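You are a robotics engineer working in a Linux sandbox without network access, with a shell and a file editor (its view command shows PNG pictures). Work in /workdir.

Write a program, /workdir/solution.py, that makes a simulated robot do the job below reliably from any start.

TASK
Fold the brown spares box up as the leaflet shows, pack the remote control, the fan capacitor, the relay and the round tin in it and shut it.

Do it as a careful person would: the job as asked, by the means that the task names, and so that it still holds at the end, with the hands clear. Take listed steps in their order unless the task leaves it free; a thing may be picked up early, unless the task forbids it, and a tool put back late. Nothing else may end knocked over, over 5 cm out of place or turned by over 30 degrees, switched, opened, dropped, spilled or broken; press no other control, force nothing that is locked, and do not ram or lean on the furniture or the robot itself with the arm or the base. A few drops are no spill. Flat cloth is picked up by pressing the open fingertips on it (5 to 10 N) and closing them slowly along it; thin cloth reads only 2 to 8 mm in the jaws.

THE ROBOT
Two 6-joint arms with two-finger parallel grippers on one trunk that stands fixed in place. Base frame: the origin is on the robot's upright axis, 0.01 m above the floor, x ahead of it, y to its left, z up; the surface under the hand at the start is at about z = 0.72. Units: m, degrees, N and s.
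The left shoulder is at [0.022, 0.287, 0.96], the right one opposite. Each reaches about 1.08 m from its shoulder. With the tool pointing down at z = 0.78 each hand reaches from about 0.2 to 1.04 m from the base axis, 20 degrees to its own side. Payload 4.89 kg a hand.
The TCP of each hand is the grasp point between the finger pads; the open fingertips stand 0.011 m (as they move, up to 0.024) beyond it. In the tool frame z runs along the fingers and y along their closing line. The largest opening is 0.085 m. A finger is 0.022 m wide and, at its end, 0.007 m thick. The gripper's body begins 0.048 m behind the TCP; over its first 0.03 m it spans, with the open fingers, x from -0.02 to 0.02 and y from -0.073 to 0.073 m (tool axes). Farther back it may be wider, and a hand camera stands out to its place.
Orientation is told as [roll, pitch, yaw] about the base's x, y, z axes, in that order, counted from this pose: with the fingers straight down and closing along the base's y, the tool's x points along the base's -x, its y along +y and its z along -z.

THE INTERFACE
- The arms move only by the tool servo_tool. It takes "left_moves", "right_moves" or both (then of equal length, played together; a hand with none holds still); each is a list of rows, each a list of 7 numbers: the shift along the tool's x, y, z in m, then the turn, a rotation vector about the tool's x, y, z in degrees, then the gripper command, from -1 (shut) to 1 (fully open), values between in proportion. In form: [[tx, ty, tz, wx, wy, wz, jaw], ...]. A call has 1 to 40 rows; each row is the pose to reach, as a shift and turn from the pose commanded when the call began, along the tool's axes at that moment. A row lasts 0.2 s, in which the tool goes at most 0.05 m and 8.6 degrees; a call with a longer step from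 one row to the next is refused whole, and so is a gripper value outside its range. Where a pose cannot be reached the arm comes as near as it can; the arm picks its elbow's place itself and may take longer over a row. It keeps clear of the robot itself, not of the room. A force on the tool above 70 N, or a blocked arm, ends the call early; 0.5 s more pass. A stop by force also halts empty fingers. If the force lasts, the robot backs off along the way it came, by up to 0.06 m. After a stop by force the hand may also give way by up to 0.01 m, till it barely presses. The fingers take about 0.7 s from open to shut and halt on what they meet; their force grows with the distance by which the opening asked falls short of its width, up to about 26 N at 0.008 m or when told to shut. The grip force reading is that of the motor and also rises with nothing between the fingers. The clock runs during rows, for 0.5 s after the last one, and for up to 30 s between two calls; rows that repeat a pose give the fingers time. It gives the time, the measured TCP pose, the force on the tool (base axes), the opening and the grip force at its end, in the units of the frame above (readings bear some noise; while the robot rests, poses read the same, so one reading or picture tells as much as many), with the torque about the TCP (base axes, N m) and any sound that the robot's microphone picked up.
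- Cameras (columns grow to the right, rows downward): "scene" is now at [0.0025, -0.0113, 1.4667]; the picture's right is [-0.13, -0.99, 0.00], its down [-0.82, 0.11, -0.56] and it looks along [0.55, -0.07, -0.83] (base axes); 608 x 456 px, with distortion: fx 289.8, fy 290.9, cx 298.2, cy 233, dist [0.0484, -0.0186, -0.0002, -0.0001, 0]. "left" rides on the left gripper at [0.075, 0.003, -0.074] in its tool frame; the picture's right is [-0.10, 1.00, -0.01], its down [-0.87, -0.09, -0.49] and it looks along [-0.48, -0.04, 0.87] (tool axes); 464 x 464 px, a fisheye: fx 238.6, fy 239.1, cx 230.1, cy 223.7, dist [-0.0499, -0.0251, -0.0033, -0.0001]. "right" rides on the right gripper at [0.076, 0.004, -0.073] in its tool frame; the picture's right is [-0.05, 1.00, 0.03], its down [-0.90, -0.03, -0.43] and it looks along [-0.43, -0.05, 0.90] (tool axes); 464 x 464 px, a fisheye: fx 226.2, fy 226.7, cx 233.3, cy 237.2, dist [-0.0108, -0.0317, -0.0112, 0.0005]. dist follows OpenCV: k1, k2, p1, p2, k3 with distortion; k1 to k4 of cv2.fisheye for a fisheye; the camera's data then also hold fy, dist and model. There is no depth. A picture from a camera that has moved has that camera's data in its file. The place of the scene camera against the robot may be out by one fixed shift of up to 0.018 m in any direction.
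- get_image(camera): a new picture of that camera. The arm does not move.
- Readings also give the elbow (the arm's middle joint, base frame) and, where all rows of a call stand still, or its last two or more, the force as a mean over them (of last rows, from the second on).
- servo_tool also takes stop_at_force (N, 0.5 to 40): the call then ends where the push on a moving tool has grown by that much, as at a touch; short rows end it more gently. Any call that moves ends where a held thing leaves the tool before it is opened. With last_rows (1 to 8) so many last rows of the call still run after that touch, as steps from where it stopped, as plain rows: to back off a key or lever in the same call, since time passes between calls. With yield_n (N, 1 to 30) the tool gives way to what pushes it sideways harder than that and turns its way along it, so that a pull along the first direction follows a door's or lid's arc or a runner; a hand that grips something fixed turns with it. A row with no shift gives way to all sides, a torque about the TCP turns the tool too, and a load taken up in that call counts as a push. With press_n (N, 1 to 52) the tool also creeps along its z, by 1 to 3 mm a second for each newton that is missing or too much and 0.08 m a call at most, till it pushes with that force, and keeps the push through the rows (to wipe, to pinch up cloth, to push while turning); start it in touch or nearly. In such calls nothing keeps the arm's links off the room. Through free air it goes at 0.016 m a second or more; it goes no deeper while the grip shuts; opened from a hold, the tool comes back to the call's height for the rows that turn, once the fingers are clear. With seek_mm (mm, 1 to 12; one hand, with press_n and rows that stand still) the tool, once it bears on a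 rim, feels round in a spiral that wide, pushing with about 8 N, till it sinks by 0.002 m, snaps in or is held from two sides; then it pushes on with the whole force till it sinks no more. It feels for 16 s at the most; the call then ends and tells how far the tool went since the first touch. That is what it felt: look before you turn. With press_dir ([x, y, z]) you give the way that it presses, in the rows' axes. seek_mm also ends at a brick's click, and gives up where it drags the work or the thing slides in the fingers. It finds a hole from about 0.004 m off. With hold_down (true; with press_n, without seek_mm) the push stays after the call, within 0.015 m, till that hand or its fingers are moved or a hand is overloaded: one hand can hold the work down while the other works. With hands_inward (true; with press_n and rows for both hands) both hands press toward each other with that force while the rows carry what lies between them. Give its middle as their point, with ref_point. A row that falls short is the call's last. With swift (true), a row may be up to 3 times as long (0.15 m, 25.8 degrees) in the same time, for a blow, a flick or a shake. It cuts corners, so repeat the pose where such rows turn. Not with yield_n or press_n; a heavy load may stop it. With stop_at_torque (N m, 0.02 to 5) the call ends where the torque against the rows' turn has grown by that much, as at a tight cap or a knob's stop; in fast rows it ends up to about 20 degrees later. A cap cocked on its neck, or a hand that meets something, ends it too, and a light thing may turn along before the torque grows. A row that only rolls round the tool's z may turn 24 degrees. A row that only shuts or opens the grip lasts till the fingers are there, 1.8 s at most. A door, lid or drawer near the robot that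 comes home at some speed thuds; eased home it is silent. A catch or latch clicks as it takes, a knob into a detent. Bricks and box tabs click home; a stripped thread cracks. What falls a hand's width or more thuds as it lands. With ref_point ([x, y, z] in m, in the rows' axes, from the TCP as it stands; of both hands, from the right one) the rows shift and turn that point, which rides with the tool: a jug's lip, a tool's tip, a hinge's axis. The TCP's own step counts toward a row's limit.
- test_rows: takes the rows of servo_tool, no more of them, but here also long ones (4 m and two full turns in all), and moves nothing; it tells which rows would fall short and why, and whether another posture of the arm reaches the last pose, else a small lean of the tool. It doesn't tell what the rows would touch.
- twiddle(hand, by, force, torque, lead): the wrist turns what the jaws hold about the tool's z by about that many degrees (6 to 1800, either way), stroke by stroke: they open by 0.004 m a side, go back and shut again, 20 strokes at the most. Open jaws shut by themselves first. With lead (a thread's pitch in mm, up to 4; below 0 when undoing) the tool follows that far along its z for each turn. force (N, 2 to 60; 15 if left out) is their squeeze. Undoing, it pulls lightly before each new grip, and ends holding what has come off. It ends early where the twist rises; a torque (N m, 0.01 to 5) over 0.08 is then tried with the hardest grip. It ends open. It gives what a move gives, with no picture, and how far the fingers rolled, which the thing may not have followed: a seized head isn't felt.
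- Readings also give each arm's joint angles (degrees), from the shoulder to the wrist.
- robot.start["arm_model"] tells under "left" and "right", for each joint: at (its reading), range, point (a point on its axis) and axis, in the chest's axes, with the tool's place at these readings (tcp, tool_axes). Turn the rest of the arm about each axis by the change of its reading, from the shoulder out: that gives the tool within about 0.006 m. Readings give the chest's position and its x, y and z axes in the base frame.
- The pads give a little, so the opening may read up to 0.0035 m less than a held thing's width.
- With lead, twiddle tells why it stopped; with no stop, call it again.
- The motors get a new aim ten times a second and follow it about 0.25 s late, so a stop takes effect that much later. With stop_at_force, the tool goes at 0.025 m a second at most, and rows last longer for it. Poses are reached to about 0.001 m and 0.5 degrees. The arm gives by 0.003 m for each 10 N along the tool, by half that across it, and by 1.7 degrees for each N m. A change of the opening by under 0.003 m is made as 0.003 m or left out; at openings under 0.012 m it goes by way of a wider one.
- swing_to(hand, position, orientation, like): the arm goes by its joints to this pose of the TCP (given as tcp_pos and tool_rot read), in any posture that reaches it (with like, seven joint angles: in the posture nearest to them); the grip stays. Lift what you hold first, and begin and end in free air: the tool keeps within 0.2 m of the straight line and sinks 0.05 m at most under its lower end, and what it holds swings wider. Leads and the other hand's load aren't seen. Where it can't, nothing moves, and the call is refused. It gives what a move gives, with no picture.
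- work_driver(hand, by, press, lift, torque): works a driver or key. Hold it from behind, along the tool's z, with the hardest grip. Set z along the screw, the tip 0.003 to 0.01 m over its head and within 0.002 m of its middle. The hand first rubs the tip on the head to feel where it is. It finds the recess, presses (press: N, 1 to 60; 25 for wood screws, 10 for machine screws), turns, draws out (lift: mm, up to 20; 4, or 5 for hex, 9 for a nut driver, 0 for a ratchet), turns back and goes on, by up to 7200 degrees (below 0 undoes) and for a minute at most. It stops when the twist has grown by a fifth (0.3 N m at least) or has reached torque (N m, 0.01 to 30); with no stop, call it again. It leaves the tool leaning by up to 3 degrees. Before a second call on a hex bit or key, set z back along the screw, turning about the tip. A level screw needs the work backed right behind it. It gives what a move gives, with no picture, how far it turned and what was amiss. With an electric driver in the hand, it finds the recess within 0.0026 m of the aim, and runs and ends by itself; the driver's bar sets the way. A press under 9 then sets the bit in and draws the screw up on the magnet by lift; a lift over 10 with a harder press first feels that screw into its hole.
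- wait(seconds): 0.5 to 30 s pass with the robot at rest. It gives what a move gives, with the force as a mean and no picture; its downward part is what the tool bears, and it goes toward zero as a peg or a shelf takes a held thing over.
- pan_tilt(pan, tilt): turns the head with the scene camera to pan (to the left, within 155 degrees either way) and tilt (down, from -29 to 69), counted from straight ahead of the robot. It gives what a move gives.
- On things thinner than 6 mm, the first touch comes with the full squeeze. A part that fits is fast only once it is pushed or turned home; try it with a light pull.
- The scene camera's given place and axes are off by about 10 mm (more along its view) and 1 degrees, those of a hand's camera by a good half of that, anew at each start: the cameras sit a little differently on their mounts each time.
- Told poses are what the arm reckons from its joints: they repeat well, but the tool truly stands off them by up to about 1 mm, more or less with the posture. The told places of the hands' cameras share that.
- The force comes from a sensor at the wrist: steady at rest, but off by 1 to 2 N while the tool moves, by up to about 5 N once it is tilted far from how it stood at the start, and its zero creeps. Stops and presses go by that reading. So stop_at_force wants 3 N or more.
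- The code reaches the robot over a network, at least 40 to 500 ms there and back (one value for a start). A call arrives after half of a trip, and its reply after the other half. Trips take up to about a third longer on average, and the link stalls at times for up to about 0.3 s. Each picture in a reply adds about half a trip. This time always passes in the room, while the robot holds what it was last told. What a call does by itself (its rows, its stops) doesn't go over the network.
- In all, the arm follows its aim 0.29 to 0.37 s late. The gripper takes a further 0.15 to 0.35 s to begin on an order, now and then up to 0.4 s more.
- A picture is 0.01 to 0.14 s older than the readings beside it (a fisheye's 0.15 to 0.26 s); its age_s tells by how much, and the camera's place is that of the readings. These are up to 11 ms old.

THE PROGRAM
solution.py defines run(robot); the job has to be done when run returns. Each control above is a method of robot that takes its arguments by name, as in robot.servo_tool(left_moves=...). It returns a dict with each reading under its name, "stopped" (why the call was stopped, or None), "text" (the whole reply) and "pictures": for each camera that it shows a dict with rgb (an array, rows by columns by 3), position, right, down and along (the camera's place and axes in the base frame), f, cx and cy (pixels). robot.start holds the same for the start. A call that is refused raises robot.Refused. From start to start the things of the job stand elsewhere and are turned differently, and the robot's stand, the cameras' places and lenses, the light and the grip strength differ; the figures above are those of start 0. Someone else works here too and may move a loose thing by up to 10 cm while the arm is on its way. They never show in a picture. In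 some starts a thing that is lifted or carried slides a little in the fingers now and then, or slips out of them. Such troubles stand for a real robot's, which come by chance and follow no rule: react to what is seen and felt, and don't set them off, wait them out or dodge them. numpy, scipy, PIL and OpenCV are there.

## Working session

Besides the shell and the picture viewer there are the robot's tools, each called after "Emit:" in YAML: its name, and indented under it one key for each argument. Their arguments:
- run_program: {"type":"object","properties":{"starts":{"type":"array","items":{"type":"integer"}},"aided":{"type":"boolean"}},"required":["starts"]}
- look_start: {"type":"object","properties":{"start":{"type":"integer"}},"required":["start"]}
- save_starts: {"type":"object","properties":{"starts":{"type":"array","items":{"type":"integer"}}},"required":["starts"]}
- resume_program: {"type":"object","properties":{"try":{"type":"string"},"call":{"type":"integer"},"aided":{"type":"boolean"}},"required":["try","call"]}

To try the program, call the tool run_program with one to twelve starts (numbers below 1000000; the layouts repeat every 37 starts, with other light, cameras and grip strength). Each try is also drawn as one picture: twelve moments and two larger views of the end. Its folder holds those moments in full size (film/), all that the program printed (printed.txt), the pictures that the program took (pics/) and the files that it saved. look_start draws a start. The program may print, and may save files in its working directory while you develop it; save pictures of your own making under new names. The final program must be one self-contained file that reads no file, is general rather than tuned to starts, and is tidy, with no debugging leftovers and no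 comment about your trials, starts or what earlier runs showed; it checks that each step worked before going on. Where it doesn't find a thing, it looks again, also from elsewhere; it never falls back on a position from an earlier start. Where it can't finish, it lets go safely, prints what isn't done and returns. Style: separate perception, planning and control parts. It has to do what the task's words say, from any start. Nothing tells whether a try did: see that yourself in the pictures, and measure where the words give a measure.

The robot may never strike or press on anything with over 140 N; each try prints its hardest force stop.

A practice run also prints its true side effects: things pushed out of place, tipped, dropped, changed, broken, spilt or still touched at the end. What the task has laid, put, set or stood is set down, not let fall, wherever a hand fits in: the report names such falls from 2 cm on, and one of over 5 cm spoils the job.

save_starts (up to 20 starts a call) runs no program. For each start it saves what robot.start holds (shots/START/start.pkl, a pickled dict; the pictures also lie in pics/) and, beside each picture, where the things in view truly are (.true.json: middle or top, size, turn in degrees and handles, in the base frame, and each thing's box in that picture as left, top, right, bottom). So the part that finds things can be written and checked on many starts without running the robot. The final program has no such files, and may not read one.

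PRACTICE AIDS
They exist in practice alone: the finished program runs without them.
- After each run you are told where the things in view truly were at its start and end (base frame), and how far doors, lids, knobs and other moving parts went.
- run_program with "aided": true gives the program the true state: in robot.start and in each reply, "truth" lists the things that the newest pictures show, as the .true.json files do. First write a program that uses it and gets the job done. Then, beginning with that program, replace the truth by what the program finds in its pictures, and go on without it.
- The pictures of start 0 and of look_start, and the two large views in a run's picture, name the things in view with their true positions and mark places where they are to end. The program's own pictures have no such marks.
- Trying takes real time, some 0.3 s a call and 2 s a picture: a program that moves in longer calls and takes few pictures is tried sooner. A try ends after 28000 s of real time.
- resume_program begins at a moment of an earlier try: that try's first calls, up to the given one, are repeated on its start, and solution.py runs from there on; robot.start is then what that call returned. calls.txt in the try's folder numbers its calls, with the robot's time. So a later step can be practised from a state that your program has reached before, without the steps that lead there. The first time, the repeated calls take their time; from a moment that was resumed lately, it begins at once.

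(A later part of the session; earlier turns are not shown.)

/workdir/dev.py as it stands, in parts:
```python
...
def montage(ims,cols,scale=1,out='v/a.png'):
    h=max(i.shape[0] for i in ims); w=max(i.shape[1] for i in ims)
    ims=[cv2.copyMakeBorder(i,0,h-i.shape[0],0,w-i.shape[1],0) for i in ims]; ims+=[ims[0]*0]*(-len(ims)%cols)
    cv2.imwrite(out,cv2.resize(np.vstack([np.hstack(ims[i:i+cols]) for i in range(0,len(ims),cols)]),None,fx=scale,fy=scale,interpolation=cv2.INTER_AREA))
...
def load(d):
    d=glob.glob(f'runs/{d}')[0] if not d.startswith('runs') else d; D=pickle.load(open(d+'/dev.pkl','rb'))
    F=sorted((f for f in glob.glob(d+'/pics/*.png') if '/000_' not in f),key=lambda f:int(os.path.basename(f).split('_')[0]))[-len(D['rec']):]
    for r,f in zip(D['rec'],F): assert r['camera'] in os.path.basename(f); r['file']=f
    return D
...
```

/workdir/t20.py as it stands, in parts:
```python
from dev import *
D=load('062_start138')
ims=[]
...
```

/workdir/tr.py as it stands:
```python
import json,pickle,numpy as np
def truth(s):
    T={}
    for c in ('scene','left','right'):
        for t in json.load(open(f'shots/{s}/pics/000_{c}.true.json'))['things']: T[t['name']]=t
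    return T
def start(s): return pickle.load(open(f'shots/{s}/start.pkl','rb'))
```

Emit:
run_program:
  starts: [500050,500072,12,500001,500004,500002,500014,500052]
  aided: true

```text
start 500050: the program ran to its end; ended at 115 s after 70 calls; force stops 0; side effects: none; picture: runs/067_start500050/film.png
truly, at the start (base frame, m): brown spares box middle [0.705, 0.04, 0.729], turned -6.0 degrees; remote control middle [0.398, -0.181, 0.741], turned -161.0 degrees; brown spares box inside top [0.705, 0.041, 0.731], turned -6.0 degrees; fan capacitor middle [0.517, -0.187, 0.741], turned -54.0 degrees; relay middle [0.436, -0.096, 0.743], turned 117.0 degrees; round tin middle [0.449, -0.154, 0.741], turned -105.0 degrees; brown spares box left back ear middle [0.592, 0.149, 0.729], turned to 0.0 degrees (shut 90.0, open 0.0); brown spares box left lid wing middle [0.613, 0.244, 0.729], turned to 0.0 degrees (shut 90.0, open 0.0); brown spares box left side middle [0.583, 0.052, 0.729], turned to 0.0 degrees (shut 90.0, open 0.0); blue picking tray middle [0.447, -0.176, 0.734], turned -137.0 degrees; brown spares box back wall middle [0.715, 0.138, 0.729], turned to -0.0 degrees (shut 90.0, open 0.0); brown spares box lid middle [0.724, 0.23, 0.729], turned to -0.0 degrees (shut 90.0, open 0.0); brown spares box left front ear middle [0.573, -0.046, 0.729], turned to -0.0 degrees (shut 90.0, open 0.0); brown spares box lid flap middle [0.732, 0.318, 0.729], turned to 0.0 degrees (shut 90.0, open 0.0); brown spares box front wall middle [0.696, -0.058, 0.729], turned to -0.0 degrees (shut 90.0, open 0.0)
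truly, at the end (base frame, m): brown spares box middle [0.705, 0.04, 0.729], turned -6.0 degrees; remote control middle [0.398, -0.181, 0.741], turned -161.0 degrees; brown spares box inside top [0.705, 0.041, 0.731], turned -6.0 degrees; fan capacitor middle [0.517, -0.187, 0.741], turned -54.0 degrees; relay middle [0.436, -0.096, 0.743], turned 117.0 degrees; round tin middle [0.449, -0.154, 0.741], turned -105.0 degrees; brown spares box lid flap middle [0.732, 0.318, 0.729], turned to 0.0 degrees (shut 90.0, open 0.0); brown spares box left lid wing middle [0.613, 0.244, 0.729], turned to 0.0 degrees (shut 90.0, open 0.0); brown spares box lid middle [0.724, 0.23, 0.729], turned to -0.0 degrees (shut 90.0, open 0.0); blue picking tray middle [0.447, -0.176, 0.734], turned -137.0 degrees; brown spares box inner wall middle [0.69, -0.117, 0.729], turned to -0.0 degrees (shut 90.0, open 0.0); brown spares box right lid wing middle [0.835, 0.222, 0.729], turned to 0.0 degrees (shut 90.0, open 0.0); brown spares box wall top middle [0.693, -0.088, 0.729], turned to -0.0 degrees (shut 90.0, open 0.0); box leaflet middle [0.9, -0.179, 0.861], turned -127.0 degrees; brown spares box back wall middle [0.715, 0.138, 0.729], turned to -0.0 degrees (shut 90.0, open 0.0); brown spares box left back ear middle [0.592, 0.149, 0.729], turned to 0.0 degrees (shut 90.0, open 0.0)
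truly, parts that move: brown spares box left back ear turns from 90 (shut) to 0 (open) degrees: 0 at the start, 0 to 0 on the way, 0 at the end; brown spares box left lid wing turns from 90 (shut) to 0 (open) degrees: 0 at the start, 0 to 0 on the way, 0 at the end; brown spares box left side turns from 90 (shut) to 0 (open) degrees: 0 at the start, 0 to 0 on the way, 0 at the end; brown spares box back wall turns from 90 (shut) to 0 (open) degrees: -0 at the start, -0 to -0 on the way, -0 at the end; brown spares box lid turns from 90 (shut) to 0 (open) degrees: -0 at the start, -0 to -0 on the way, -0 at the end; brown spares box left front ear turns from 90 (shut) to 0 (open) degrees: -0 at the start, -0 to -0 on the way, -0 at the end; brown spares box lid flap turns from 90 (shut) to 0 (open) degrees: 0 at the start, 0 to 0 on the way, 0 at the end; brown spares box front wall turns from 90 (shut) to 0 (open) degrees: -0 at the start, -0 to -0 on the way, -0 at the end
find the blank: the pictures of the blank don't agree
find the blank: the pictures of the blank don't agree

start 500072: the program ran to its end; ended at 72 s after 36 calls; force stops 0; side effects: none; picture: runs/067_start500072/film.png
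truly, at the start (base frame, m): brown spares box middle [0.745, 0.088, 0.734], turned -26.0 degrees; remote control middle [0.506, -0.155, 0.745], turned -27.0 degrees; brown spares box inside top [0.746, 0.09, 0.736], turned -26.0 degrees; fan capacitor middle [0.476, -0.281, 0.746], turned 123.0 degrees; relay middle [0.53, -0.231, 0.748], turned 80.0 degrees; round tin middle [0.586, -0.174, 0.746], turned 78.0 degrees; brown spares box left back ear middle [0.677, 0.23, 0.734], turned to 0.0 degrees (shut 90.0, open 0.0); brown spares box left side middle [0.634, 0.142, 0.734], turned to -0.0 degrees (shut 90.0, open 0.0); blue picking tray middle [0.526, -0.205, 0.739], turned 139.0 degrees; brown spares box left lid wing middle [0.73, 0.312, 0.734], turned to 0.0 degrees (shut 90.0, open 0.0); brown spares box left front ear middle [0.592, 0.054, 0.734], turned to -0.0 degrees (shut 90.0, open 0.0); brown spares box back wall middle [0.788, 0.177, 0.734], turned to -0.0 degrees (shut 90.0, open 0.0); brown spares box lid middle [0.829, 0.26, 0.734], turned to -0.0 degrees (shut 90.0, open 0.0); brown spares box front wall middle [0.702, 0.0, 0.734], turned to -0.0 degrees (shut 90.0, open 0.0); brown spares box wall top middle [0.689, -0.027, 0.734], turned to -0.0 degrees (shut 90.0, open 0.0); brown spares box lid flap middle [0.868, 0.34, 0.734], turned to 0.0 degrees (shut 90.0, open 0.0)
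truly, at the end (base frame, m): brown spares box middle [0.745, 0.088, 0.734], turned -26.0 degrees; remote control middle [0.506, -0.155, 0.745], turned -27.0 degrees; brown spares box inside top [0.746, 0.09, 0.736], turned -26.0 degrees; fan capacitor middle [0.476, -0.281, 0.746], turned 123.0 degrees; relay middle [0.53, -0.231, 0.748], turned 80.0 degrees; round tin middle [0.586, -0.174, 0.746], turned 78.0 degrees; blue picking tray middle [0.526, -0.205, 0.739], turned 139.0 degrees; brown spares box lid flap middle [0.868, 0.34, 0.734], turned to 0.0 degrees (shut 90.0, open 0.0); brown spares box left lid wing middle [0.73, 0.312, 0.734], turned to 0.0 degrees (shut 90.0, open 0.0); brown spares box lid middle [0.829, 0.26, 0.734], turned to -0.0 degrees (shut 90.0, open 0.0); brown spares box inner wall middle [0.676, -0.053, 0.734], turned to -0.0 degrees (shut 90.0, open 0.0); brown spares box wall top middle [0.689, -0.027, 0.734], turned to -0.0 degrees (shut 90.0, open 0.0); brown spares box right lid wing middle [0.931, 0.214, 0.734], turned to 0.0 degrees (shut 90.0, open 0.0); brown spares box left back ear middle [0.677, 0.23, 0.734], turned to 0.0 degrees (shut 90.0, open 0.0); brown spares box left front ear middle [0.592, 0.054, 0.734], turned to -0.0 degrees (shut 90.0, open 0.0); brown spares box back wall middle [0.788, 0.177, 0.734], turned to -0.0 degrees (shut 90.0, open 0.0)
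truly, parts that move: brown spares box left back ear turns from 90 (shut) to 0 (open) degrees: 0 at the start, 0 to 0 on the way, 0 at the end; brown spares box left side turns from 90 (shut) to 0 (open) degrees: -0 at the start, -0 to -0 on the way, -0 at the end; brown spares box left lid wing turns from 90 (shut) to 0 (open) degrees: 0 at the start, 0 to 0 on the way, 0 at the end; brown spares box left front ear turns from 90 (shut) to 0 (open) degrees: -0 at the start, -0 to -0 on the way, -0 at the end; brown spares box back wall turns from 90 (shut) to 0 (open) degrees: -0 at the start, -0 to -0 on the way, -0 at the end; brown spares box lid turns from 90 (shut) to 0 (open) degrees: -0 at the start, -0 to -0 on the way, -0 at the end; brown spares box front wall turns from 90 (shut) to 0 (open) degrees: -0 at the start, -0 to -0 on the way, -0 at the end; brown spares box wall top turns from 90 (shut) to 0 (open) degrees: -0 at the start, -0 to -0 on the way, -0 at the end

start 12: the program ran to its end; ended at 68 s after 38 calls; force stops 0; side effects: none; picture: runs/067_start12/film.png
truly, at the start (base frame, m): brown spares box middle [0.796, 0.081, 0.725], turned -22.0 degrees; remote control middle [0.456, -0.124, 0.736], turned -32.0 degrees; brown spares box inside top [0.797, 0.082, 0.726], turned -22.0 degrees; fan capacitor middle [0.517, -0.21, 0.737], turned 73.0 degrees; relay middle [0.53, -0.12, 0.738], turned 41.0 degrees; round tin middle [0.553, -0.061, 0.736], turned -111.0 degrees; brown spares box left side middle [0.682, 0.127, 0.725], turned to 0.0 degrees (shut 90.0, open 0.0); brown spares box left back ear middle [0.719, 0.217, 0.725], turned to 0.0 degrees (shut 90.0, open 0.0); brown spares box left front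 ear middle [0.646, 0.036, 0.725], turned to -0.0 degrees (shut 90.0, open 0.0); blue picking tray middle [0.513, -0.129, 0.729], turned 160.0 degrees; brown spares box left lid wing middle [0.765, 0.303, 0.725], turned to 0.0 degrees (shut 90.0, open 0.0); brown spares box back wall middle [0.833, 0.172, 0.725], turned to -0.0 degrees (shut 90.0, open 0.0); brown spares box inner wall middle [0.737, -0.065, 0.725], turned to 0.0 degrees (shut 90.0, open 0.0); brown spares box front wall middle [0.759, -0.01, 0.725], turned to -0.0 degrees (shut 90.0, open 0.0); brown spares box lid middle [0.868, 0.258, 0.725], turned to 0.0 degrees (shut 90.0, open 0.0); brown spares box wall top middle [0.748, -0.038, 0.725], turned to -0.0 degrees (shut 90.0, open 0.0)
truly, at the end (base frame, m): brown spares box middle [0.796, 0.081, 0.725], turned -22.0 degrees; remote control middle [0.456, -0.124, 0.736], turned -32.0 degrees; brown spares box inside top [0.797, 0.082, 0.726], turned -22.0 degrees; fan capacitor middle [0.517, -0.21, 0.737], turned 73.0 degrees; relay middle [0.53, -0.12, 0.738], turned 41.0 degrees; round tin middle [0.553, -0.061, 0.736], turned -111.0 degrees; brown spares box lid flap middle [0.901, 0.34, 0.725], turned to 0.0 degrees (shut 90.0, open 0.0); blue picking tray middle [0.513, -0.129, 0.729], turned 160.0 degrees; brown spares box left lid wing middle [0.765, 0.303, 0.725], turned to 0.0 degrees (shut 90.0, open 0.0); brown spares box lid middle [0.868, 0.258, 0.725], turned to 0.0 degrees (shut 90.0, open 0.0); brown spares box inner wall middle [0.737, -0.065, 0.725], turned to 0.0 degrees (shut 90.0, open 0.0); brown spares box wall top middle [0.748, -0.038, 0.725], turned to -0.0 degrees (shut 90.0, open 0.0); brown spares box right lid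 wing middle [0.973, 0.219, 0.725], turned to 0.0 degrees (shut 90.0, open 0.0); brown spares box left front ear middle [0.646, 0.036, 0.725], turned to -0.0 degrees (shut 90.0, open 0.0); brown spares box left back ear middle [0.719, 0.217, 0.725], turned to 0.0 degrees (shut 90.0, open 0.0); brown spares box front wall middle [0.759, -0.01, 0.725], turned to -0.0 degrees (shut 90.0, open 0.0)
truly, parts that move: brown spares box left side turns from 90 (shut) to 0 (open) degrees: 0 at the start, 0 to 0 on the way, 0 at the end; brown spares box left back ear turns from 90 (shut) to 0 (open) degrees: 0 at the start, 0 to 0 on the way, 0 at the end; brown spares box left front ear turns from 90 (shut) to 0 (open) degrees: -0 at the start, -0 to -0 on the way, -0 at the end; brown spares box left lid wing turns from 90 (shut) to 0 (open) degrees: 0 at the start, 0 to 0 on the way, 0 at the end; brown spares box back wall turns from 90 (shut) to 0 (open) degrees: -0 at the start, -0 to -0 on the way, -0 at the end; brown spares box inner wall turns from 90 (shut) to 0 (open) degrees: 0 at the start, 0 to 0 on the way, 0 at the end; brown spares box front wall turns from 90 (shut) to 0 (open) degrees: -0 at the start, -0 to -0 on the way, -0 at the end; brown spares box lid turns from 90 (shut) to 0 (open) degrees: 0 at the start, 0 to 0 on the way, 0 at the end

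start 500001: the program ran to its end; ended at 137 s after 76 calls; force stops 0; side effects: none; picture: runs/067_start500001/film.png
truly, at the start (base frame, m): brown spares box middle [0.512, 0.456, 0.736], turned -9.0 degrees; remote control middle [0.599, 0.073, 0.748], turned -26.0 degrees; brown spares box inside top [0.512, 0.457, 0.738], turned -9.0 degrees; fan capacitor middle [0.616, -0.03, 0.748], turned -134.0 degrees; relay middle [0.661, 0.032, 0.75], turned 27.0 degrees; round tin middle [0.694, 0.075, 0.747], turned 47.0 degrees; brown spares box front wall middle [0.497, 0.359, 0.736], turned to -0.0 degrees (shut 90.0, open 0.0); brown spares box back wall middle [0.528, 0.553, 0.736], turned to -0.0 degrees (shut 90.0, open 0.0); brown spares box left side middle [0.391, 0.475, 0.736], turned to -0.0 degrees (shut 90.0, open 0.0); brown spares box wall top middle [0.492, 0.329, 0.736], turned to -0.0 degrees (shut 90.0, open 0.0); brown spares box right side middle [0.634, 0.436, 0.736], turned to 0.0 degrees (shut 90.0, open 0.0); brown spares box left front ear middle [0.375, 0.379, 0.736], turned to -0.0 degrees (shut 90.0, open 0.0); brown spares box inner wall middle [0.487, 0.3, 0.736], turned to -0.0 degrees (shut 90.0, open 0.0); brown spares box left back ear middle [0.406, 0.571, 0.736], turned to 0.0 degrees (shut 90.0, open 0.0); brown spares box right front ear middle [0.618, 0.34, 0.736], turned to -0.0 degrees (shut 90.0, open 0.0); brown spares box right back ear middle [0.649, 0.533, 0.736], turned to 0.0 degrees (shut 90.0, open 0.0)
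truly, at the end (base frame, m): brown spares box middle [0.512, 0.456, 0.736], turned -9.0 degrees; remote control middle [0.599, 0.073, 0.748], turned -26.0 degrees; brown spares box inside top [0.512, 0.457, 0.738], turned -9.0 degrees; fan capacitor middle [0.616, -0.03, 0.748], turned -134.0 degrees; relay middle [0.661, 0.032, 0.75], turned 27.0 degrees; round tin middle [0.694, 0.075, 0.747], turned 47.0 degrees; brown spares box lid flap middle [0.556, 0.732, 0.736], turned to 0.0 degrees (shut 90.0, open 0.0); brown spares box left lid wing middle [0.432, 0.665, 0.736], turned to 0.0 degrees (shut 90.0, open 0.0); brown spares box lid middle [0.542, 0.645, 0.736], turned to -0.0 degrees (shut 90.0, open 0.0); brown spares box inner wall middle [0.487, 0.3, 0.736], turned to -0.0 degrees (shut 90.0, open 0.0); brown spares box wall top middle [0.492, 0.329, 0.736], turned to -0.0 degrees (shut 90.0, open 0.0); brown spares box right lid wing middle [0.653, 0.63, 0.736], turned to 0.0 degrees (shut 90.0, open 0.0); brown spares box left back ear middle [0.406, 0.571, 0.736], turned to 0.0 degrees (shut 90.0, open 0.0); blue picking tray middle [0.645, 0.043, 0.741], turned 143.0 degrees; brown spares box left front ear middle [0.375, 0.379, 0.736], turned to -0.0 degrees (shut 90.0, open 0.0); brown spares box back wall middle [0.528, 0.553, 0.736], turned to -0.0 degrees (shut 90.0, open 0.0)
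truly, parts that move: brown spares box front wall turns from 90 (shut) to 0 (open) degrees: -0 at the start, -0 to -0 on the way, -0 at the end; brown spares box back wall turns from 90 (shut) to 0 (open) degrees: -0 at the start, -0 to -0 on the way, -0 at the end; brown spares box left side turns from 90 (shut) to 0 (open) degrees: -0 at the start, -0 to -0 on the way, -0 at the end; brown spares box wall top turns from 90 (shut) to 0 (open) degrees: -0 at the start, -0 to -0 on the way, -0 at the end; brown spares box right side turns from 90 (shut) to 0 (open) degrees: 0 at the start, 0 to 0 on the way, 0 at the end; brown spares box left front ear turns from 90 (shut) to 0 (open) degrees: -0 at the start, -0 to -0 on the way, -0 at the end; brown spares box inner wall turns from 90 (shut) to 0 (open) degrees: -0 at the start, -0 to -0 on the way, -0 at the end; brown spares box left back ear turns from 90 (shut) to 0 (open) degrees: 0 at the start, 0 to 0 on the way, 0 at the end
find the blank: the pictures of the blank don't agree
find the blank: the pictures of the blank don't agree

start 500004: the program ran to its end; ended at 65 s after 36 calls; force stops 0; side effects: none; picture: runs/067_start500004/film.png
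truly, at the start (base frame, m): brown spares box middle [0.733, 0.051, 0.725], turned -39.0 degrees; remote control middle [0.556, -0.273, 0.737], turned 37.0 degrees; brown spares box inside top [0.734, 0.053, 0.727], turned -39.0 degrees; fan capacitor middle [0.632, -0.349, 0.737], turned 178.0 degrees; relay middle [0.639, -0.205, 0.738], turned -24.0 degrees; round tin middle [0.629, -0.284, 0.737], turned -96.0 degrees; blue picking tray middle [0.584, -0.283, 0.73], turned 178.0 degrees; brown spares box left front ear middle [0.576, 0.054, 0.725], turned to -0.0 degrees (shut 90.0, open 0.0); brown spares box left side middle [0.638, 0.13, 0.725], turned to 0.0 degrees (shut 90.0, open 0.0); brown spares box front wall middle [0.671, -0.025, 0.725], turned to -0.0 degrees (shut 90.0, open 0.0); brown spares box wall top middle [0.652, -0.048, 0.725], turned to -0.0 degrees (shut 90.0, open 0.0); brown spares box inner wall middle [0.633, -0.07, 0.725], turned to -0.0 degrees (shut 90.0, open 0.0); brown spares box left back ear middle [0.7, 0.205, 0.725], turned to 0.0 degrees (shut 90.0, open 0.0); brown spares box back wall middle [0.796, 0.127, 0.725], turned to -0.0 degrees (shut 90.0, open 0.0); brown spares box right front ear middle [0.766, -0.102, 0.725], turned to -0.0 degrees (shut 90.0, open 0.0); brown spares box right side middle [0.828, -0.027, 0.725], turned to 0.0 degrees (shut 90.0, open 0.0)
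truly, at the end (base frame, m): brown spares box middle [0.733, 0.051, 0.725], turned -39.0 degrees; remote control middle [0.556, -0.273, 0.737], turned 37.0 degrees; brown spares box inside top [0.734, 0.053, 0.727], turned -39.0 degrees; fan capacitor middle [0.632, -0.349, 0.737], turned 178.0 degrees; relay middle [0.639, -0.205, 0.738], turned -24.0 degrees; round tin middle [0.629, -0.284, 0.737], turned -96.0 degrees; brown spares box lid flap middle [0.911, 0.267, 0.725], turned to 0.0 degrees (shut 90.0, open 0.0); blue picking tray middle [0.584, -0.283, 0.73], turned 178.0 degrees; brown spares box left lid wing middle [0.77, 0.273, 0.725], turned to 0.0 degrees (shut 90.0, open 0.0); brown spares box inner wall middle [0.633, -0.07, 0.725], turned to -0.0 degrees (shut 90.0, open 0.0); brown spares box lid middle [0.855, 0.199, 0.725], turned to 0.0 degrees (shut 90.0, open 0.0); brown spares box wall top middle [0.652, -0.048, 0.725], turned to -0.0 degrees (shut 90.0, open 0.0); brown spares box left front ear middle [0.576, 0.054, 0.725], turned to -0.0 degrees (shut 90.0, open 0.0); brown spares box front wall middle [0.671, -0.025, 0.725], turned to -0.0 degrees (shut 90.0, open 0.0); brown spares box left back ear middle [0.7, 0.205, 0.725], turned to 0.0 degrees (shut 90.0, open 0.0); brown spares box right lid wing middle [0.943, 0.13, 0.725], turned to 0.0 degrees (shut 90.0, open 0.0)
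truly, parts that move: brown spares box left front ear turns from 90 (shut) to 0 (open) degrees: -0 at the start, -0 to -0 on the way, -0 at the end; brown spares box left side turns from 90 (shut) to 0 (open) degrees: 0 at the start, 0 to 0 on the way, 0 at the end; brown spares box front wall turns from 90 (shut) to 0 (open) degrees: -0 at the start, -0 to -0 on the way, -0 at the end; brown spares box wall top turns from 90 (shut) to 0 (open) degrees: -0 at the start, -0 to -0 on the way, -0 at the end; brown spares box inner wall turns from 90 (shut) to 0 (open) degrees: -0 at the start, -0 to -0 on the way, -0 at the end; brown spares box left back ear turns from 90 (shut) to 0 (open) degrees: 0 at the start, 0 to 0 on the way, 0 at the end; brown spares box back wall turns from 90 (shut) to 0 (open) degrees: -0 at the start, -0 to -0 on the way, -0 at the end; brown spares box right front ear turns from 90 (shut) to 0 (open) degrees: -0 at the start, -0 to -0 on the way, -0 at the end

start 500002: the program ran to its end; ended at 76 s after 36 calls; force stops 0; side effects: none; picture: runs/067_start500002/film.png
truly, at the start (base frame, m): brown spares box middle [0.67, 0.173, 0.736], turned -44.0 degrees; remote control middle [0.512, -0.183, 0.749], turned -14.0 degrees; brown spares box inside top [0.671, 0.174, 0.738], turned -44.0 degrees; fan capacitor middle [0.445, -0.089, 0.748], turned 167.0 degrees; relay middle [0.428, -0.156, 0.75], turned 106.0 degrees; round tin middle [0.406, -0.219, 0.748], turned 72.0 degrees; brown spares box front wall middle [0.601, 0.103, 0.736], turned to -0.0 degrees (shut 90.0, open 0.0); brown spares box right side middle [0.758, 0.087, 0.736], turned to 0.0 degrees (shut 90.0, open 0.0); brown spares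 box back wall middle [0.739, 0.243, 0.736], turned to -0.0 degrees (shut 90.0, open 0.0); brown spares box wall top middle [0.58, 0.081, 0.736], turned to -0.0 degrees (shut 90.0, open 0.0); brown spares box right front ear middle [0.69, 0.017, 0.736], turned to -0.0 degrees (shut 90.0, open 0.0); brown spares box right back ear middle [0.826, 0.156, 0.736], turned to 0.0 degrees (shut 90.0, open 0.0); brown spares box inner wall middle [0.56, 0.06, 0.736], turned to -0.0 degrees (shut 90.0, open 0.0); brown spares box left side middle [0.582, 0.259, 0.736], turned to -0.0 degrees (shut 90.0, open 0.0); brown spares box left front ear middle [0.514, 0.189, 0.736], turned to -0.0 degrees (shut 90.0, open 0.0); brown spares box left back ear middle [0.651, 0.329, 0.736], turned to 0.0 degrees (shut 90.0, open 0.0)
truly, at the end (base frame, m): brown spares box middle [0.67, 0.173, 0.736], turned -44.0 degrees; remote control middle [0.512, -0.183, 0.749], turned -14.0 degrees; brown spares box inside top [0.671, 0.174, 0.738], turned -44.0 degrees; fan capacitor middle [0.445, -0.089, 0.748], turned 167.0 degrees; relay middle [0.428, -0.156, 0.75], turned 106.0 degrees; round tin middle [0.406, -0.219, 0.748], turned 72.0 degrees; brown spares box lid flap middle [0.866, 0.373, 0.736], turned to 0.0 degrees (shut 90.0, open 0.0); brown spares box left lid wing middle [0.726, 0.39, 0.736], turned to 0.0 degrees (shut 90.0, open 0.0); blue picking tray middle [0.48, -0.162, 0.741], turned -13.0 degrees; brown spares box lid middle [0.804, 0.309, 0.736], turned to 0.0 degrees (shut 90.0, open 0.0); brown spares box inner wall middle [0.56, 0.06, 0.736], turned to -0.0 degrees (shut 90.0, open 0.0); brown spares box right lid wing middle [0.886, 0.233, 0.736], turned to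 0.0 degrees (shut 90.0, open 0.0); brown spares box wall top middle [0.58, 0.081, 0.736], turned to -0.0 degrees (shut 90.0, open 0.0); brown spares box left front ear middle [0.514, 0.189, 0.736], turned to -0.0 degrees (shut 90.0, open 0.0); brown spares box left back ear middle [0.651, 0.329, 0.736], turned to 0.0 degrees (shut 90.0, open 0.0); brown spares box back wall middle [0.739, 0.243, 0.736], turned to -0.0 degrees (shut 90.0, open 0.0)
truly, parts that move: brown spares box front wall turns from 90 (shut) to 0 (open) degrees: -0 at the start, -0 to -0 on the way, -0 at the end; brown spares box right side turns from 90 (shut) to 0 (open) degrees: 0 at the start, 0 to 0 on the way, 0 at the end; brown spares box back wall turns from 90 (shut) to 0 (open) degrees: -0 at the start, -0 to -0 on the way, -0 at the end; brown spares box wall top turns from 90 (shut) to 0 (open) degrees: -0 at the start, -0 to -0 on the way, -0 at the end; brown spares box right front ear turns from 90 (shut) to 0 (open) degrees: -0 at the start, -0 to -0 on the way, -0 at the end; brown spares box right back ear turns from 90 (shut) to 0 (open) degrees: 0 at the start, 0 to 0 on the way, 0 at the end; brown spares box inner wall turns from 90 (shut) to 0 (open) degrees: -0 at the start, -0 to -0 on the way, -0 at the end; brown spares box left side turns from 90 (shut) to 0 (open) degrees: -0 at the start, -0 to -0 on the way, -0 at the end

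start 500014: the program ran to its end; ended at 68 s after 37 calls; force stops 0; side effects: none; picture: runs/067_start500014/film.png
truly, at the start (base frame, m): brown spares box middle [0.507, 0.468, 0.74], turned 1.0 degrees; remote control middle [0.444, 0.112, 0.752], turned 75.0 degrees; brown spares box inside top [0.507, 0.47, 0.742], turned 1.0 degrees; fan capacitor middle [0.538, 0.185, 0.752], turned -69.0 degrees; relay middle [0.454, 0.191, 0.754], turned 153.0 degrees; round tin middle [0.402, 0.243, 0.752], turned 103.0 degrees; brown spares box back wall middle [0.506, 0.566, 0.74], turned to -0.0 degrees (shut 90.0, open 0.0); brown spares box left back ear middle [0.383, 0.564, 0.74], turned to 0.0 degrees (shut 90.0, open 0.0); brown spares box lid middle [0.505, 0.659, 0.74], turned to 0.0 degrees (shut 90.0, open 0.0); brown spares box left side middle [0.384, 0.467, 0.74], turned to 0.0 degrees (shut 90.0, open 0.0); brown spares box right back ear middle [0.629, 0.567, 0.74], turned to 0.0 degrees (shut 90.0, open 0.0); brown spares box left lid wing middle [0.393, 0.661, 0.74], turned to 0.0 degrees (shut 90.0, open 0.0); blue picking tray middle [0.458, 0.17, 0.745], turned -101.0 degrees; brown spares box right side middle [0.631, 0.47, 0.74], turned to 0.0 degrees (shut 90.0, open 0.0); brown spares box front wall middle [0.509, 0.37, 0.74], turned to -0.0 degrees (shut 90.0, open 0.0); brown spares box right lid wing middle [0.617, 0.664, 0.74], turned to 0.0 degrees (shut 90.0, open 0.0)
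truly, at the end (base frame, m): brown spares box middle [0.507, 0.468, 0.74], turned 1.0 degrees; remote control middle [0.444, 0.112, 0.752], turned 75.0 degrees; brown spares box inside top [0.507, 0.47, 0.742], turned 1.0 degrees; fan capacitor middle [0.538, 0.185, 0.752], turned -69.0 degrees; relay middle [0.454, 0.191, 0.754], turned 153.0 degrees; round tin middle [0.402, 0.243, 0.752], turned 103.0 degrees; blue picking tray middle [0.458, 0.17, 0.745], turned -101.0 degrees; brown spares box lid flap middle [0.504, 0.748, 0.74], turned to 0.0 degrees (shut 90.0, open 0.0); brown spares box left lid wing middle [0.393, 0.661, 0.74], turned to 0.0 degrees (shut 90.0, open 0.0); brown spares box lid middle [0.505, 0.659, 0.74], turned to 0.0 degrees (shut 90.0, open 0.0); brown spares box inner wall middle [0.509, 0.311, 0.74], turned to -0.0 degrees (shut 90.0, open 0.0); brown spares box right lid wing middle [0.617, 0.664, 0.74], turned to 0.0 degrees (shut 90.0, open 0.0); brown spares box wall top middle [0.509, 0.34, 0.74], turned to -0.0 degrees (shut 90.0, open 0.0); brown spares box left back ear middle [0.383, 0.564, 0.74], turned to 0.0 degrees (shut 90.0, open 0.0); brown spares box back wall middle [0.506, 0.566, 0.74], turned to -0.0 degrees (shut 90.0, open 0.0); brown spares box left front ear middle [0.386, 0.369, 0.74], turned to -0.0 degrees (shut 90.0, open 0.0)
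truly, parts that move: brown spares box back wall turns from 90 (shut) to 0 (open) degrees: -0 at the start, -0 to -0 on the way, -0 at the end; brown spares box left back ear turns from 90 (shut) to 0 (open) degrees: 0 at the start, 0 to 0 on the way, 0 at the end; brown spares box lid turns from 90 (shut) to 0 (open) degrees: 0 at the start, 0 to 0 on the way, 0 at the end; brown spares box left side turns from 90 (shut) to 0 (open) degrees: 0 at the start, 0 to 0 on the way, 0 at the end; brown spares box right back ear turns from 90 (shut) to 0 (open) degrees: 0 at the start, 0 to 0 on the way, 0 at the end; brown spares box left lid wing turns from 90 (shut) to 0 (open) degrees: 0 at the start, 0 to 0 on the way, 0 at the end; brown spares box right side turns from 90 (shut) to 0 (open) degrees: 0 at the start, 0 to 0 on the way, 0 at the end; brown spares box front wall turns from 90 (shut) to 0 (open) degrees: -0 at the start, -0 to -0 on the way, -0 at the end

start 500052: the program ran to its end; ended at 74 s after 36 calls; force stops 0; side effects: none; picture: runs/067_start500052/film.png
truly, at the start (base frame, m): brown spares box middle [0.68, -0.073, 0.723], turned -26.0 degrees; remote control middle [0.436, -0.269, 0.735], turned -160.0 degrees; brown spares box inside top [0.68, -0.071, 0.725], turned -26.0 degrees; fan capacitor middle [0.331, -0.246, 0.735], turned 75.0 degrees; relay middle [0.366, -0.303, 0.736], turned -167.0 degrees; round tin middle [0.392, -0.355, 0.735], turned 38.0 degrees; brown spares box left back ear middle [0.611, 0.069, 0.723], turned to 0.0 degrees (shut 90.0, open 0.0); brown spares box left lid wing middle [0.663, 0.151, 0.723], turned to 0.0 degrees (shut 90.0, open 0.0); brown spares box back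 wall middle [0.722, 0.016, 0.723], turned to -0.0 degrees (shut 90.0, open 0.0); brown spares box left side middle [0.569, -0.019, 0.723], turned to 0.0 degrees (shut 90.0, open 0.0); brown spares box lid middle [0.763, 0.1, 0.723], turned to -0.0 degrees (shut 90.0, open 0.0); blue picking tray middle [0.394, -0.297, 0.728], turned 22.0 degrees; brown spares box lid flap middle [0.801, 0.179, 0.723], turned to 0.0 degrees (shut 90.0, open 0.0); brown spares box left front ear middle [0.527, -0.107, 0.723], turned to -0.0 degrees (shut 90.0, open 0.0); brown spares box right back ear middle [0.833, -0.038, 0.723], turned to 0.0 degrees (shut 90.0, open 0.0); brown spares box right lid wing middle [0.865, 0.054, 0.723], turned to 0.0 degrees (shut 90.0, open 0.0)
truly, at the end (base frame, m): brown spares box middle [0.68, -0.073, 0.723], turned -26.0 degrees; remote control middle [0.436, -0.269, 0.735], turned -160.0 degrees; brown spares box inside top [0.68, -0.071, 0.725], turned -26.0 degrees; fan capacitor middle [0.331, -0.246, 0.735], turned 75.0 degrees; relay middle [0.366, -0.303, 0.736], turned -167.0 degrees; round tin middle [0.392, -0.355, 0.735], turned 38.0 degrees; blue picking tray middle [0.394, -0.297, 0.728], turned 22.0 degrees; brown spares box lid flap middle [0.801, 0.179, 0.723], turned to 0.0 degrees (shut 90.0, open 0.0); brown spares box left lid wing middle [0.663, 0.151, 0.723], turned to 0.0 degrees (shut 90.0, open 0.0); brown spares box lid middle [0.763, 0.1, 0.723], turned to -0.0 degrees (shut 90.0, open 0.0); brown spares box inner wall middle [0.611, -0.215, 0.723], turned to -0.0 degrees (shut 90.0, open 0.0); brown spares box wall top middle [0.624, -0.188, 0.723], turned to -0.0 degrees (shut 90.0, open 0.0); brown spares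 box right lid wing middle [0.865, 0.054, 0.723], turned to 0.0 degrees (shut 90.0, open 0.0); brown spares box left back ear middle [0.611, 0.069, 0.723], turned to 0.0 degrees (shut 90.0, open 0.0); brown spares box left front ear middle [0.527, -0.107, 0.723], turned to -0.0 degrees (shut 90.0, open 0.0); brown spares box front wall middle [0.637, -0.161, 0.723], turned to -0.0 degrees (shut 90.0, open 0.0)
truly, parts that move: brown spares box left back ear turns from 90 (shut) to 0 (open) degrees: 0 at the start, 0 to 0 on the way, 0 at the end; brown spares box left lid wing turns from 90 (shut) to 0 (open) degrees: 0 at the start, 0 to 0 on the way, 0 at the end; brown spares box back wall turns from 90 (shut) to 0 (open) degrees: -0 at the start, -0 to -0 on the way, -0 at the end; brown spares box left side turns from 90 (shut) to 0 (open) degrees: 0 at the start, 0 to 0 on the way, 0 at the end; brown spares box lid turns from 90 (shut) to 0 (open) degrees: -0 at the start, -0 to -0 on the way, -0 at the end; brown spares box lid flap turns from 90 (shut) to 0 (open) degrees: 0 at the start, 0 to 0 on the way, 0 at the end; brown spares box left front ear turns from 90 (shut) to 0 (open) degrees: -0 at the start, -0 to -0 on the way, -0 at the end; brown spares box right back ear turns from 90 (shut) to 0 (open) degrees: 0 at the start, 0 to 0 on the way, 0 at the end
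```

```bash
cd /workdir && grep -H END runs/067*/log.txt; cat > t23.py <<'E'
from dev import *
ims=[]
for d in sorted(glob.glob('runs/'+sys.argv[1])):
    R=load(d)['rec']
    for i in (0,3,4,5,1,6,7,8):
        im=cv2.imread(R[i]['file']); cv2.putText(im,f'{d[14:]}:{i}',(5,35),0,1.1,(0,255,255),2); ims.append(im)
montage(ims,8,.55)
E
python3 t23.py '067*'
```

```text
runs/067_start12/log.txt: END True err(-0.2 1.2 -1.3 -0.0) 
runs/067_start500001/log.txt: END False err(0.4 -0.9 3.0 0.3) 
runs/067_start500002/log.txt: END True err(0.8 0.9 0.4 -0.0) 
runs/067_start500004/log.txt: END True err(0.4 -0.3 -1.2 0.2) 
runs/067_start500014/log.txt: END True err(0.4 -0.1 0.5 0.1) 
runs/067_start500050/log.txt: END False err(14.0 -9.6 16.1 -1.5) 
runs/067_start500052/log.txt: END True err(-0.9 0.1 -2.0 0.1) 
runs/067_start500072/log.txt: END True err(0.3 -0.1 -0.1 0.2) 
```

View /workdir/v/a.png

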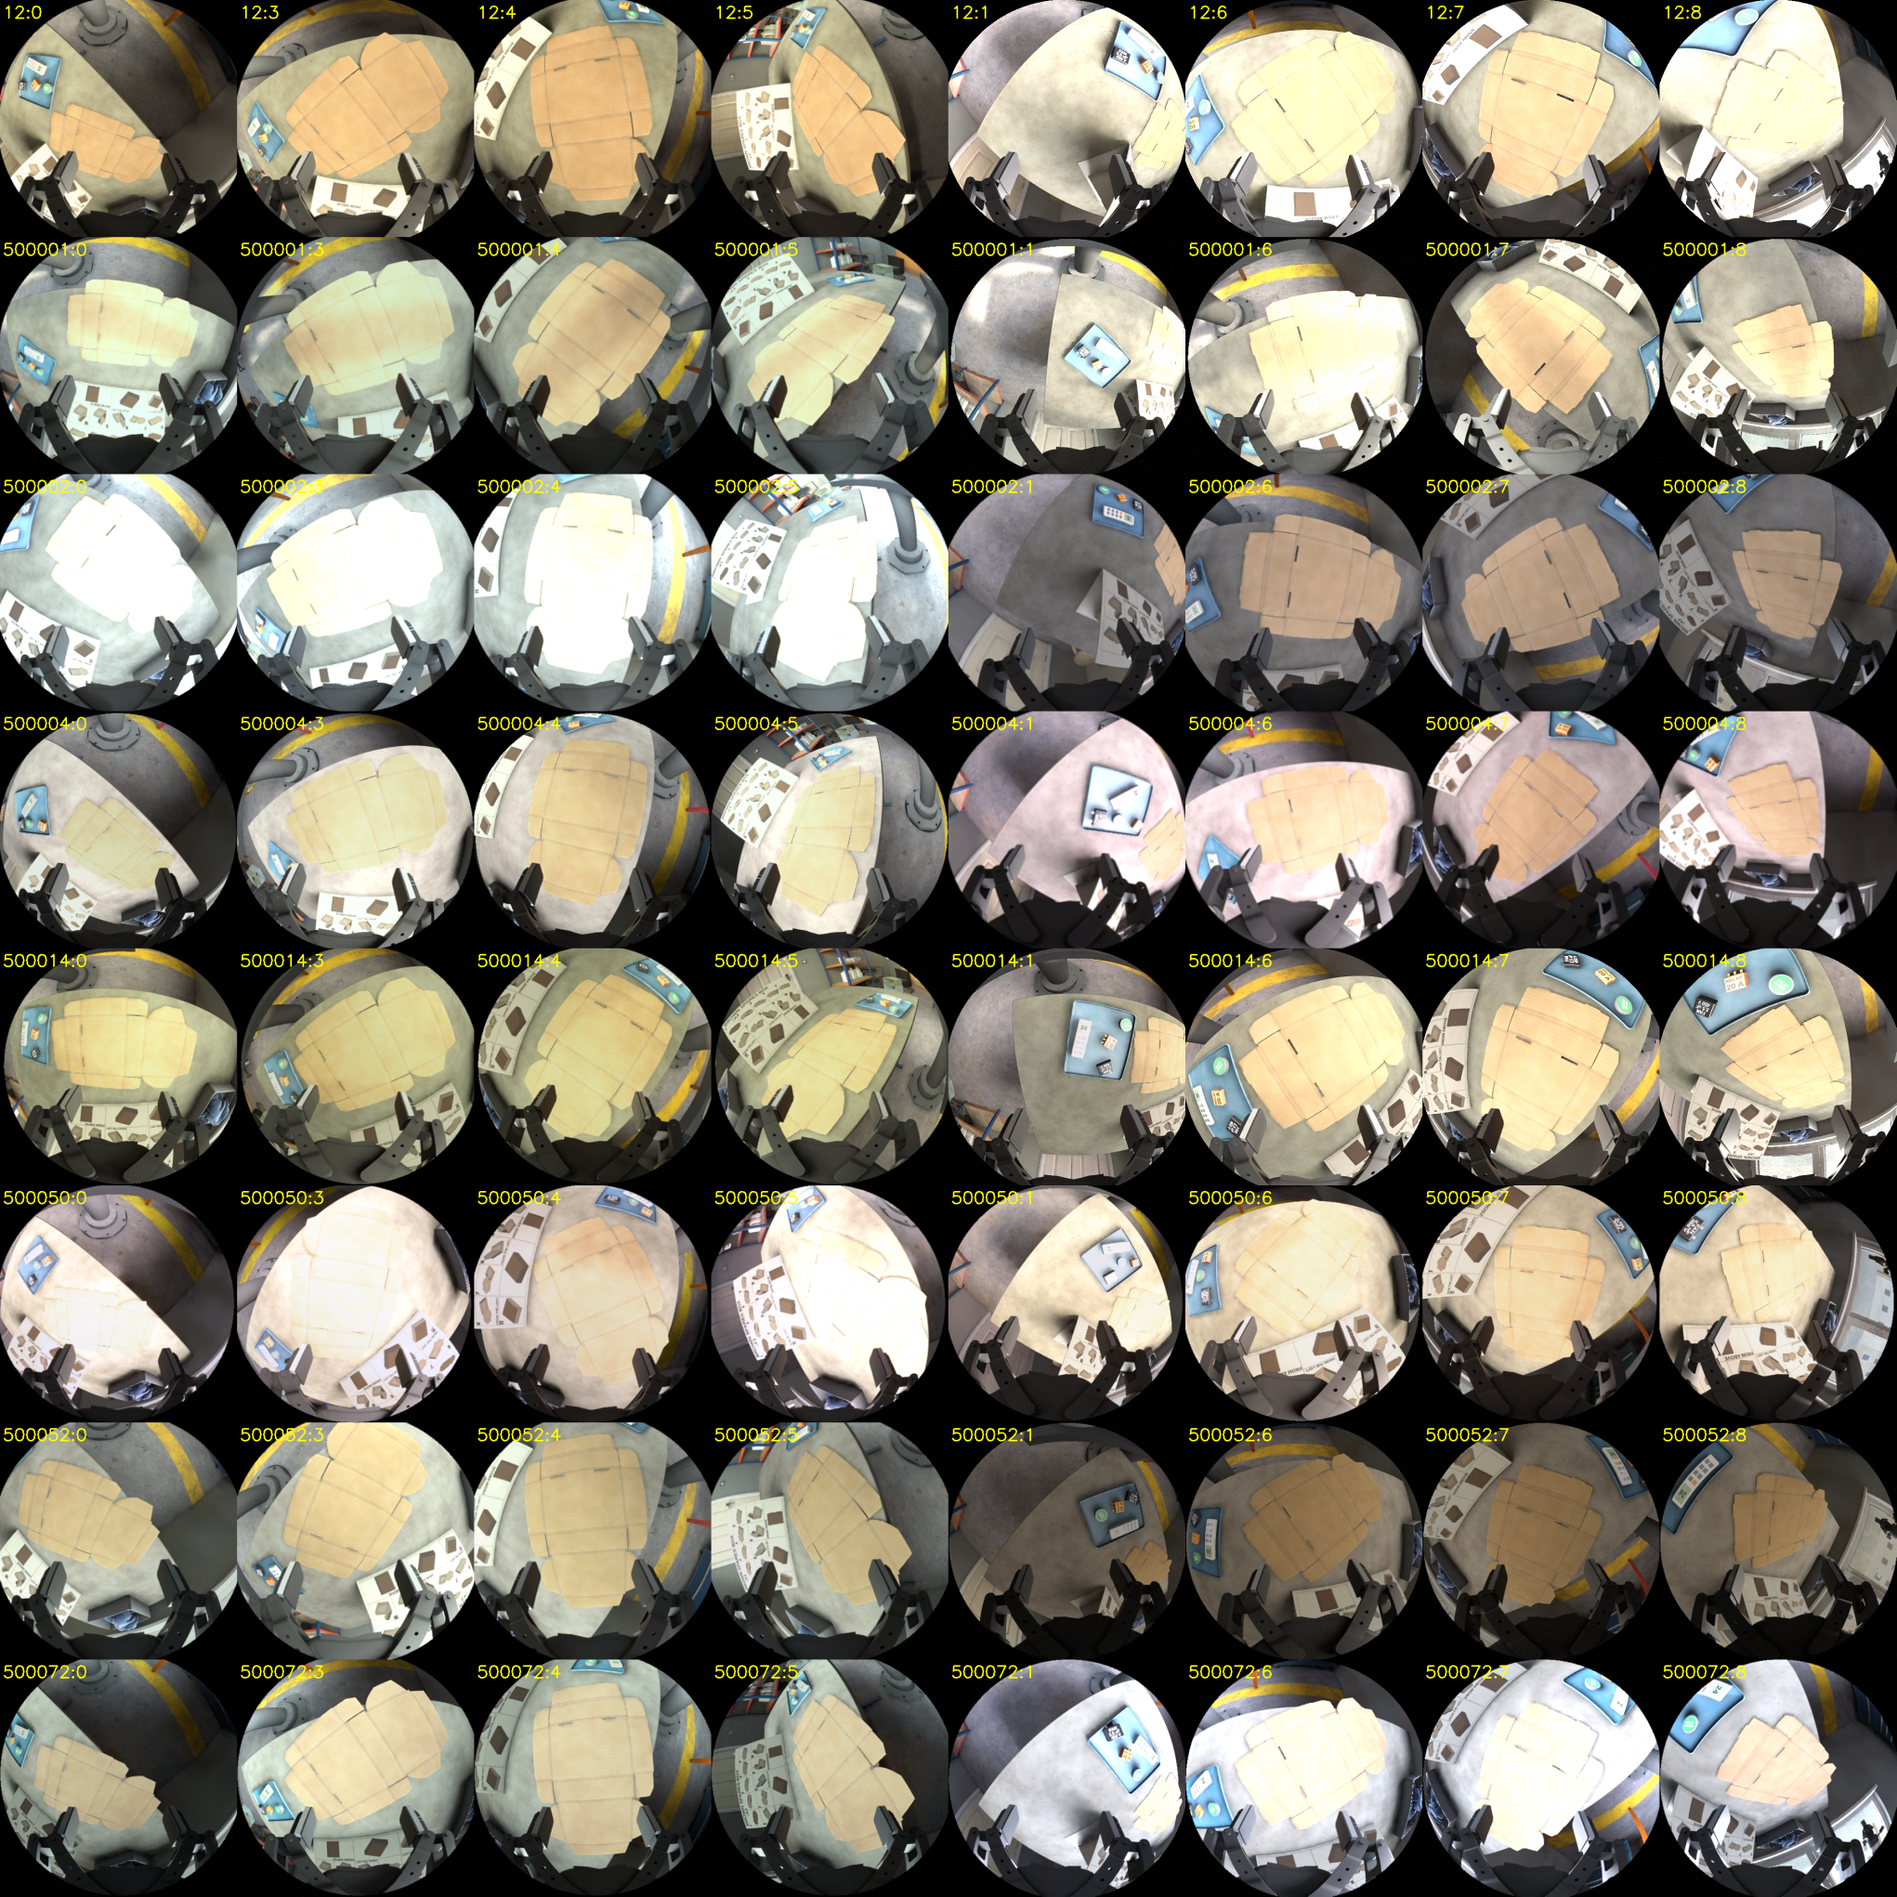

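```bash
cd /workdir && cat > t24.py <<'E'
from dev import *
ims=[]
for d,I in (('067_start500050',(3,4,5,6,7,8)),('062_start138',(6,)),('067_start500001',(6,))):
    R=load(d)['rec']
    for i in I:
        im=cv2.imread(R[i]['file']).astype(float); im=np.uint8(np.clip((im-160)*2.65,0,255))[20:400,42:422]; cv2.putText(im,f'{d[9:]}:{i}',(5,20),0,.6,(0,255,255),2); ims.append(im)
montage(ims,4,1.25)
E
python3 t24.py
```

```text
(no output)
```

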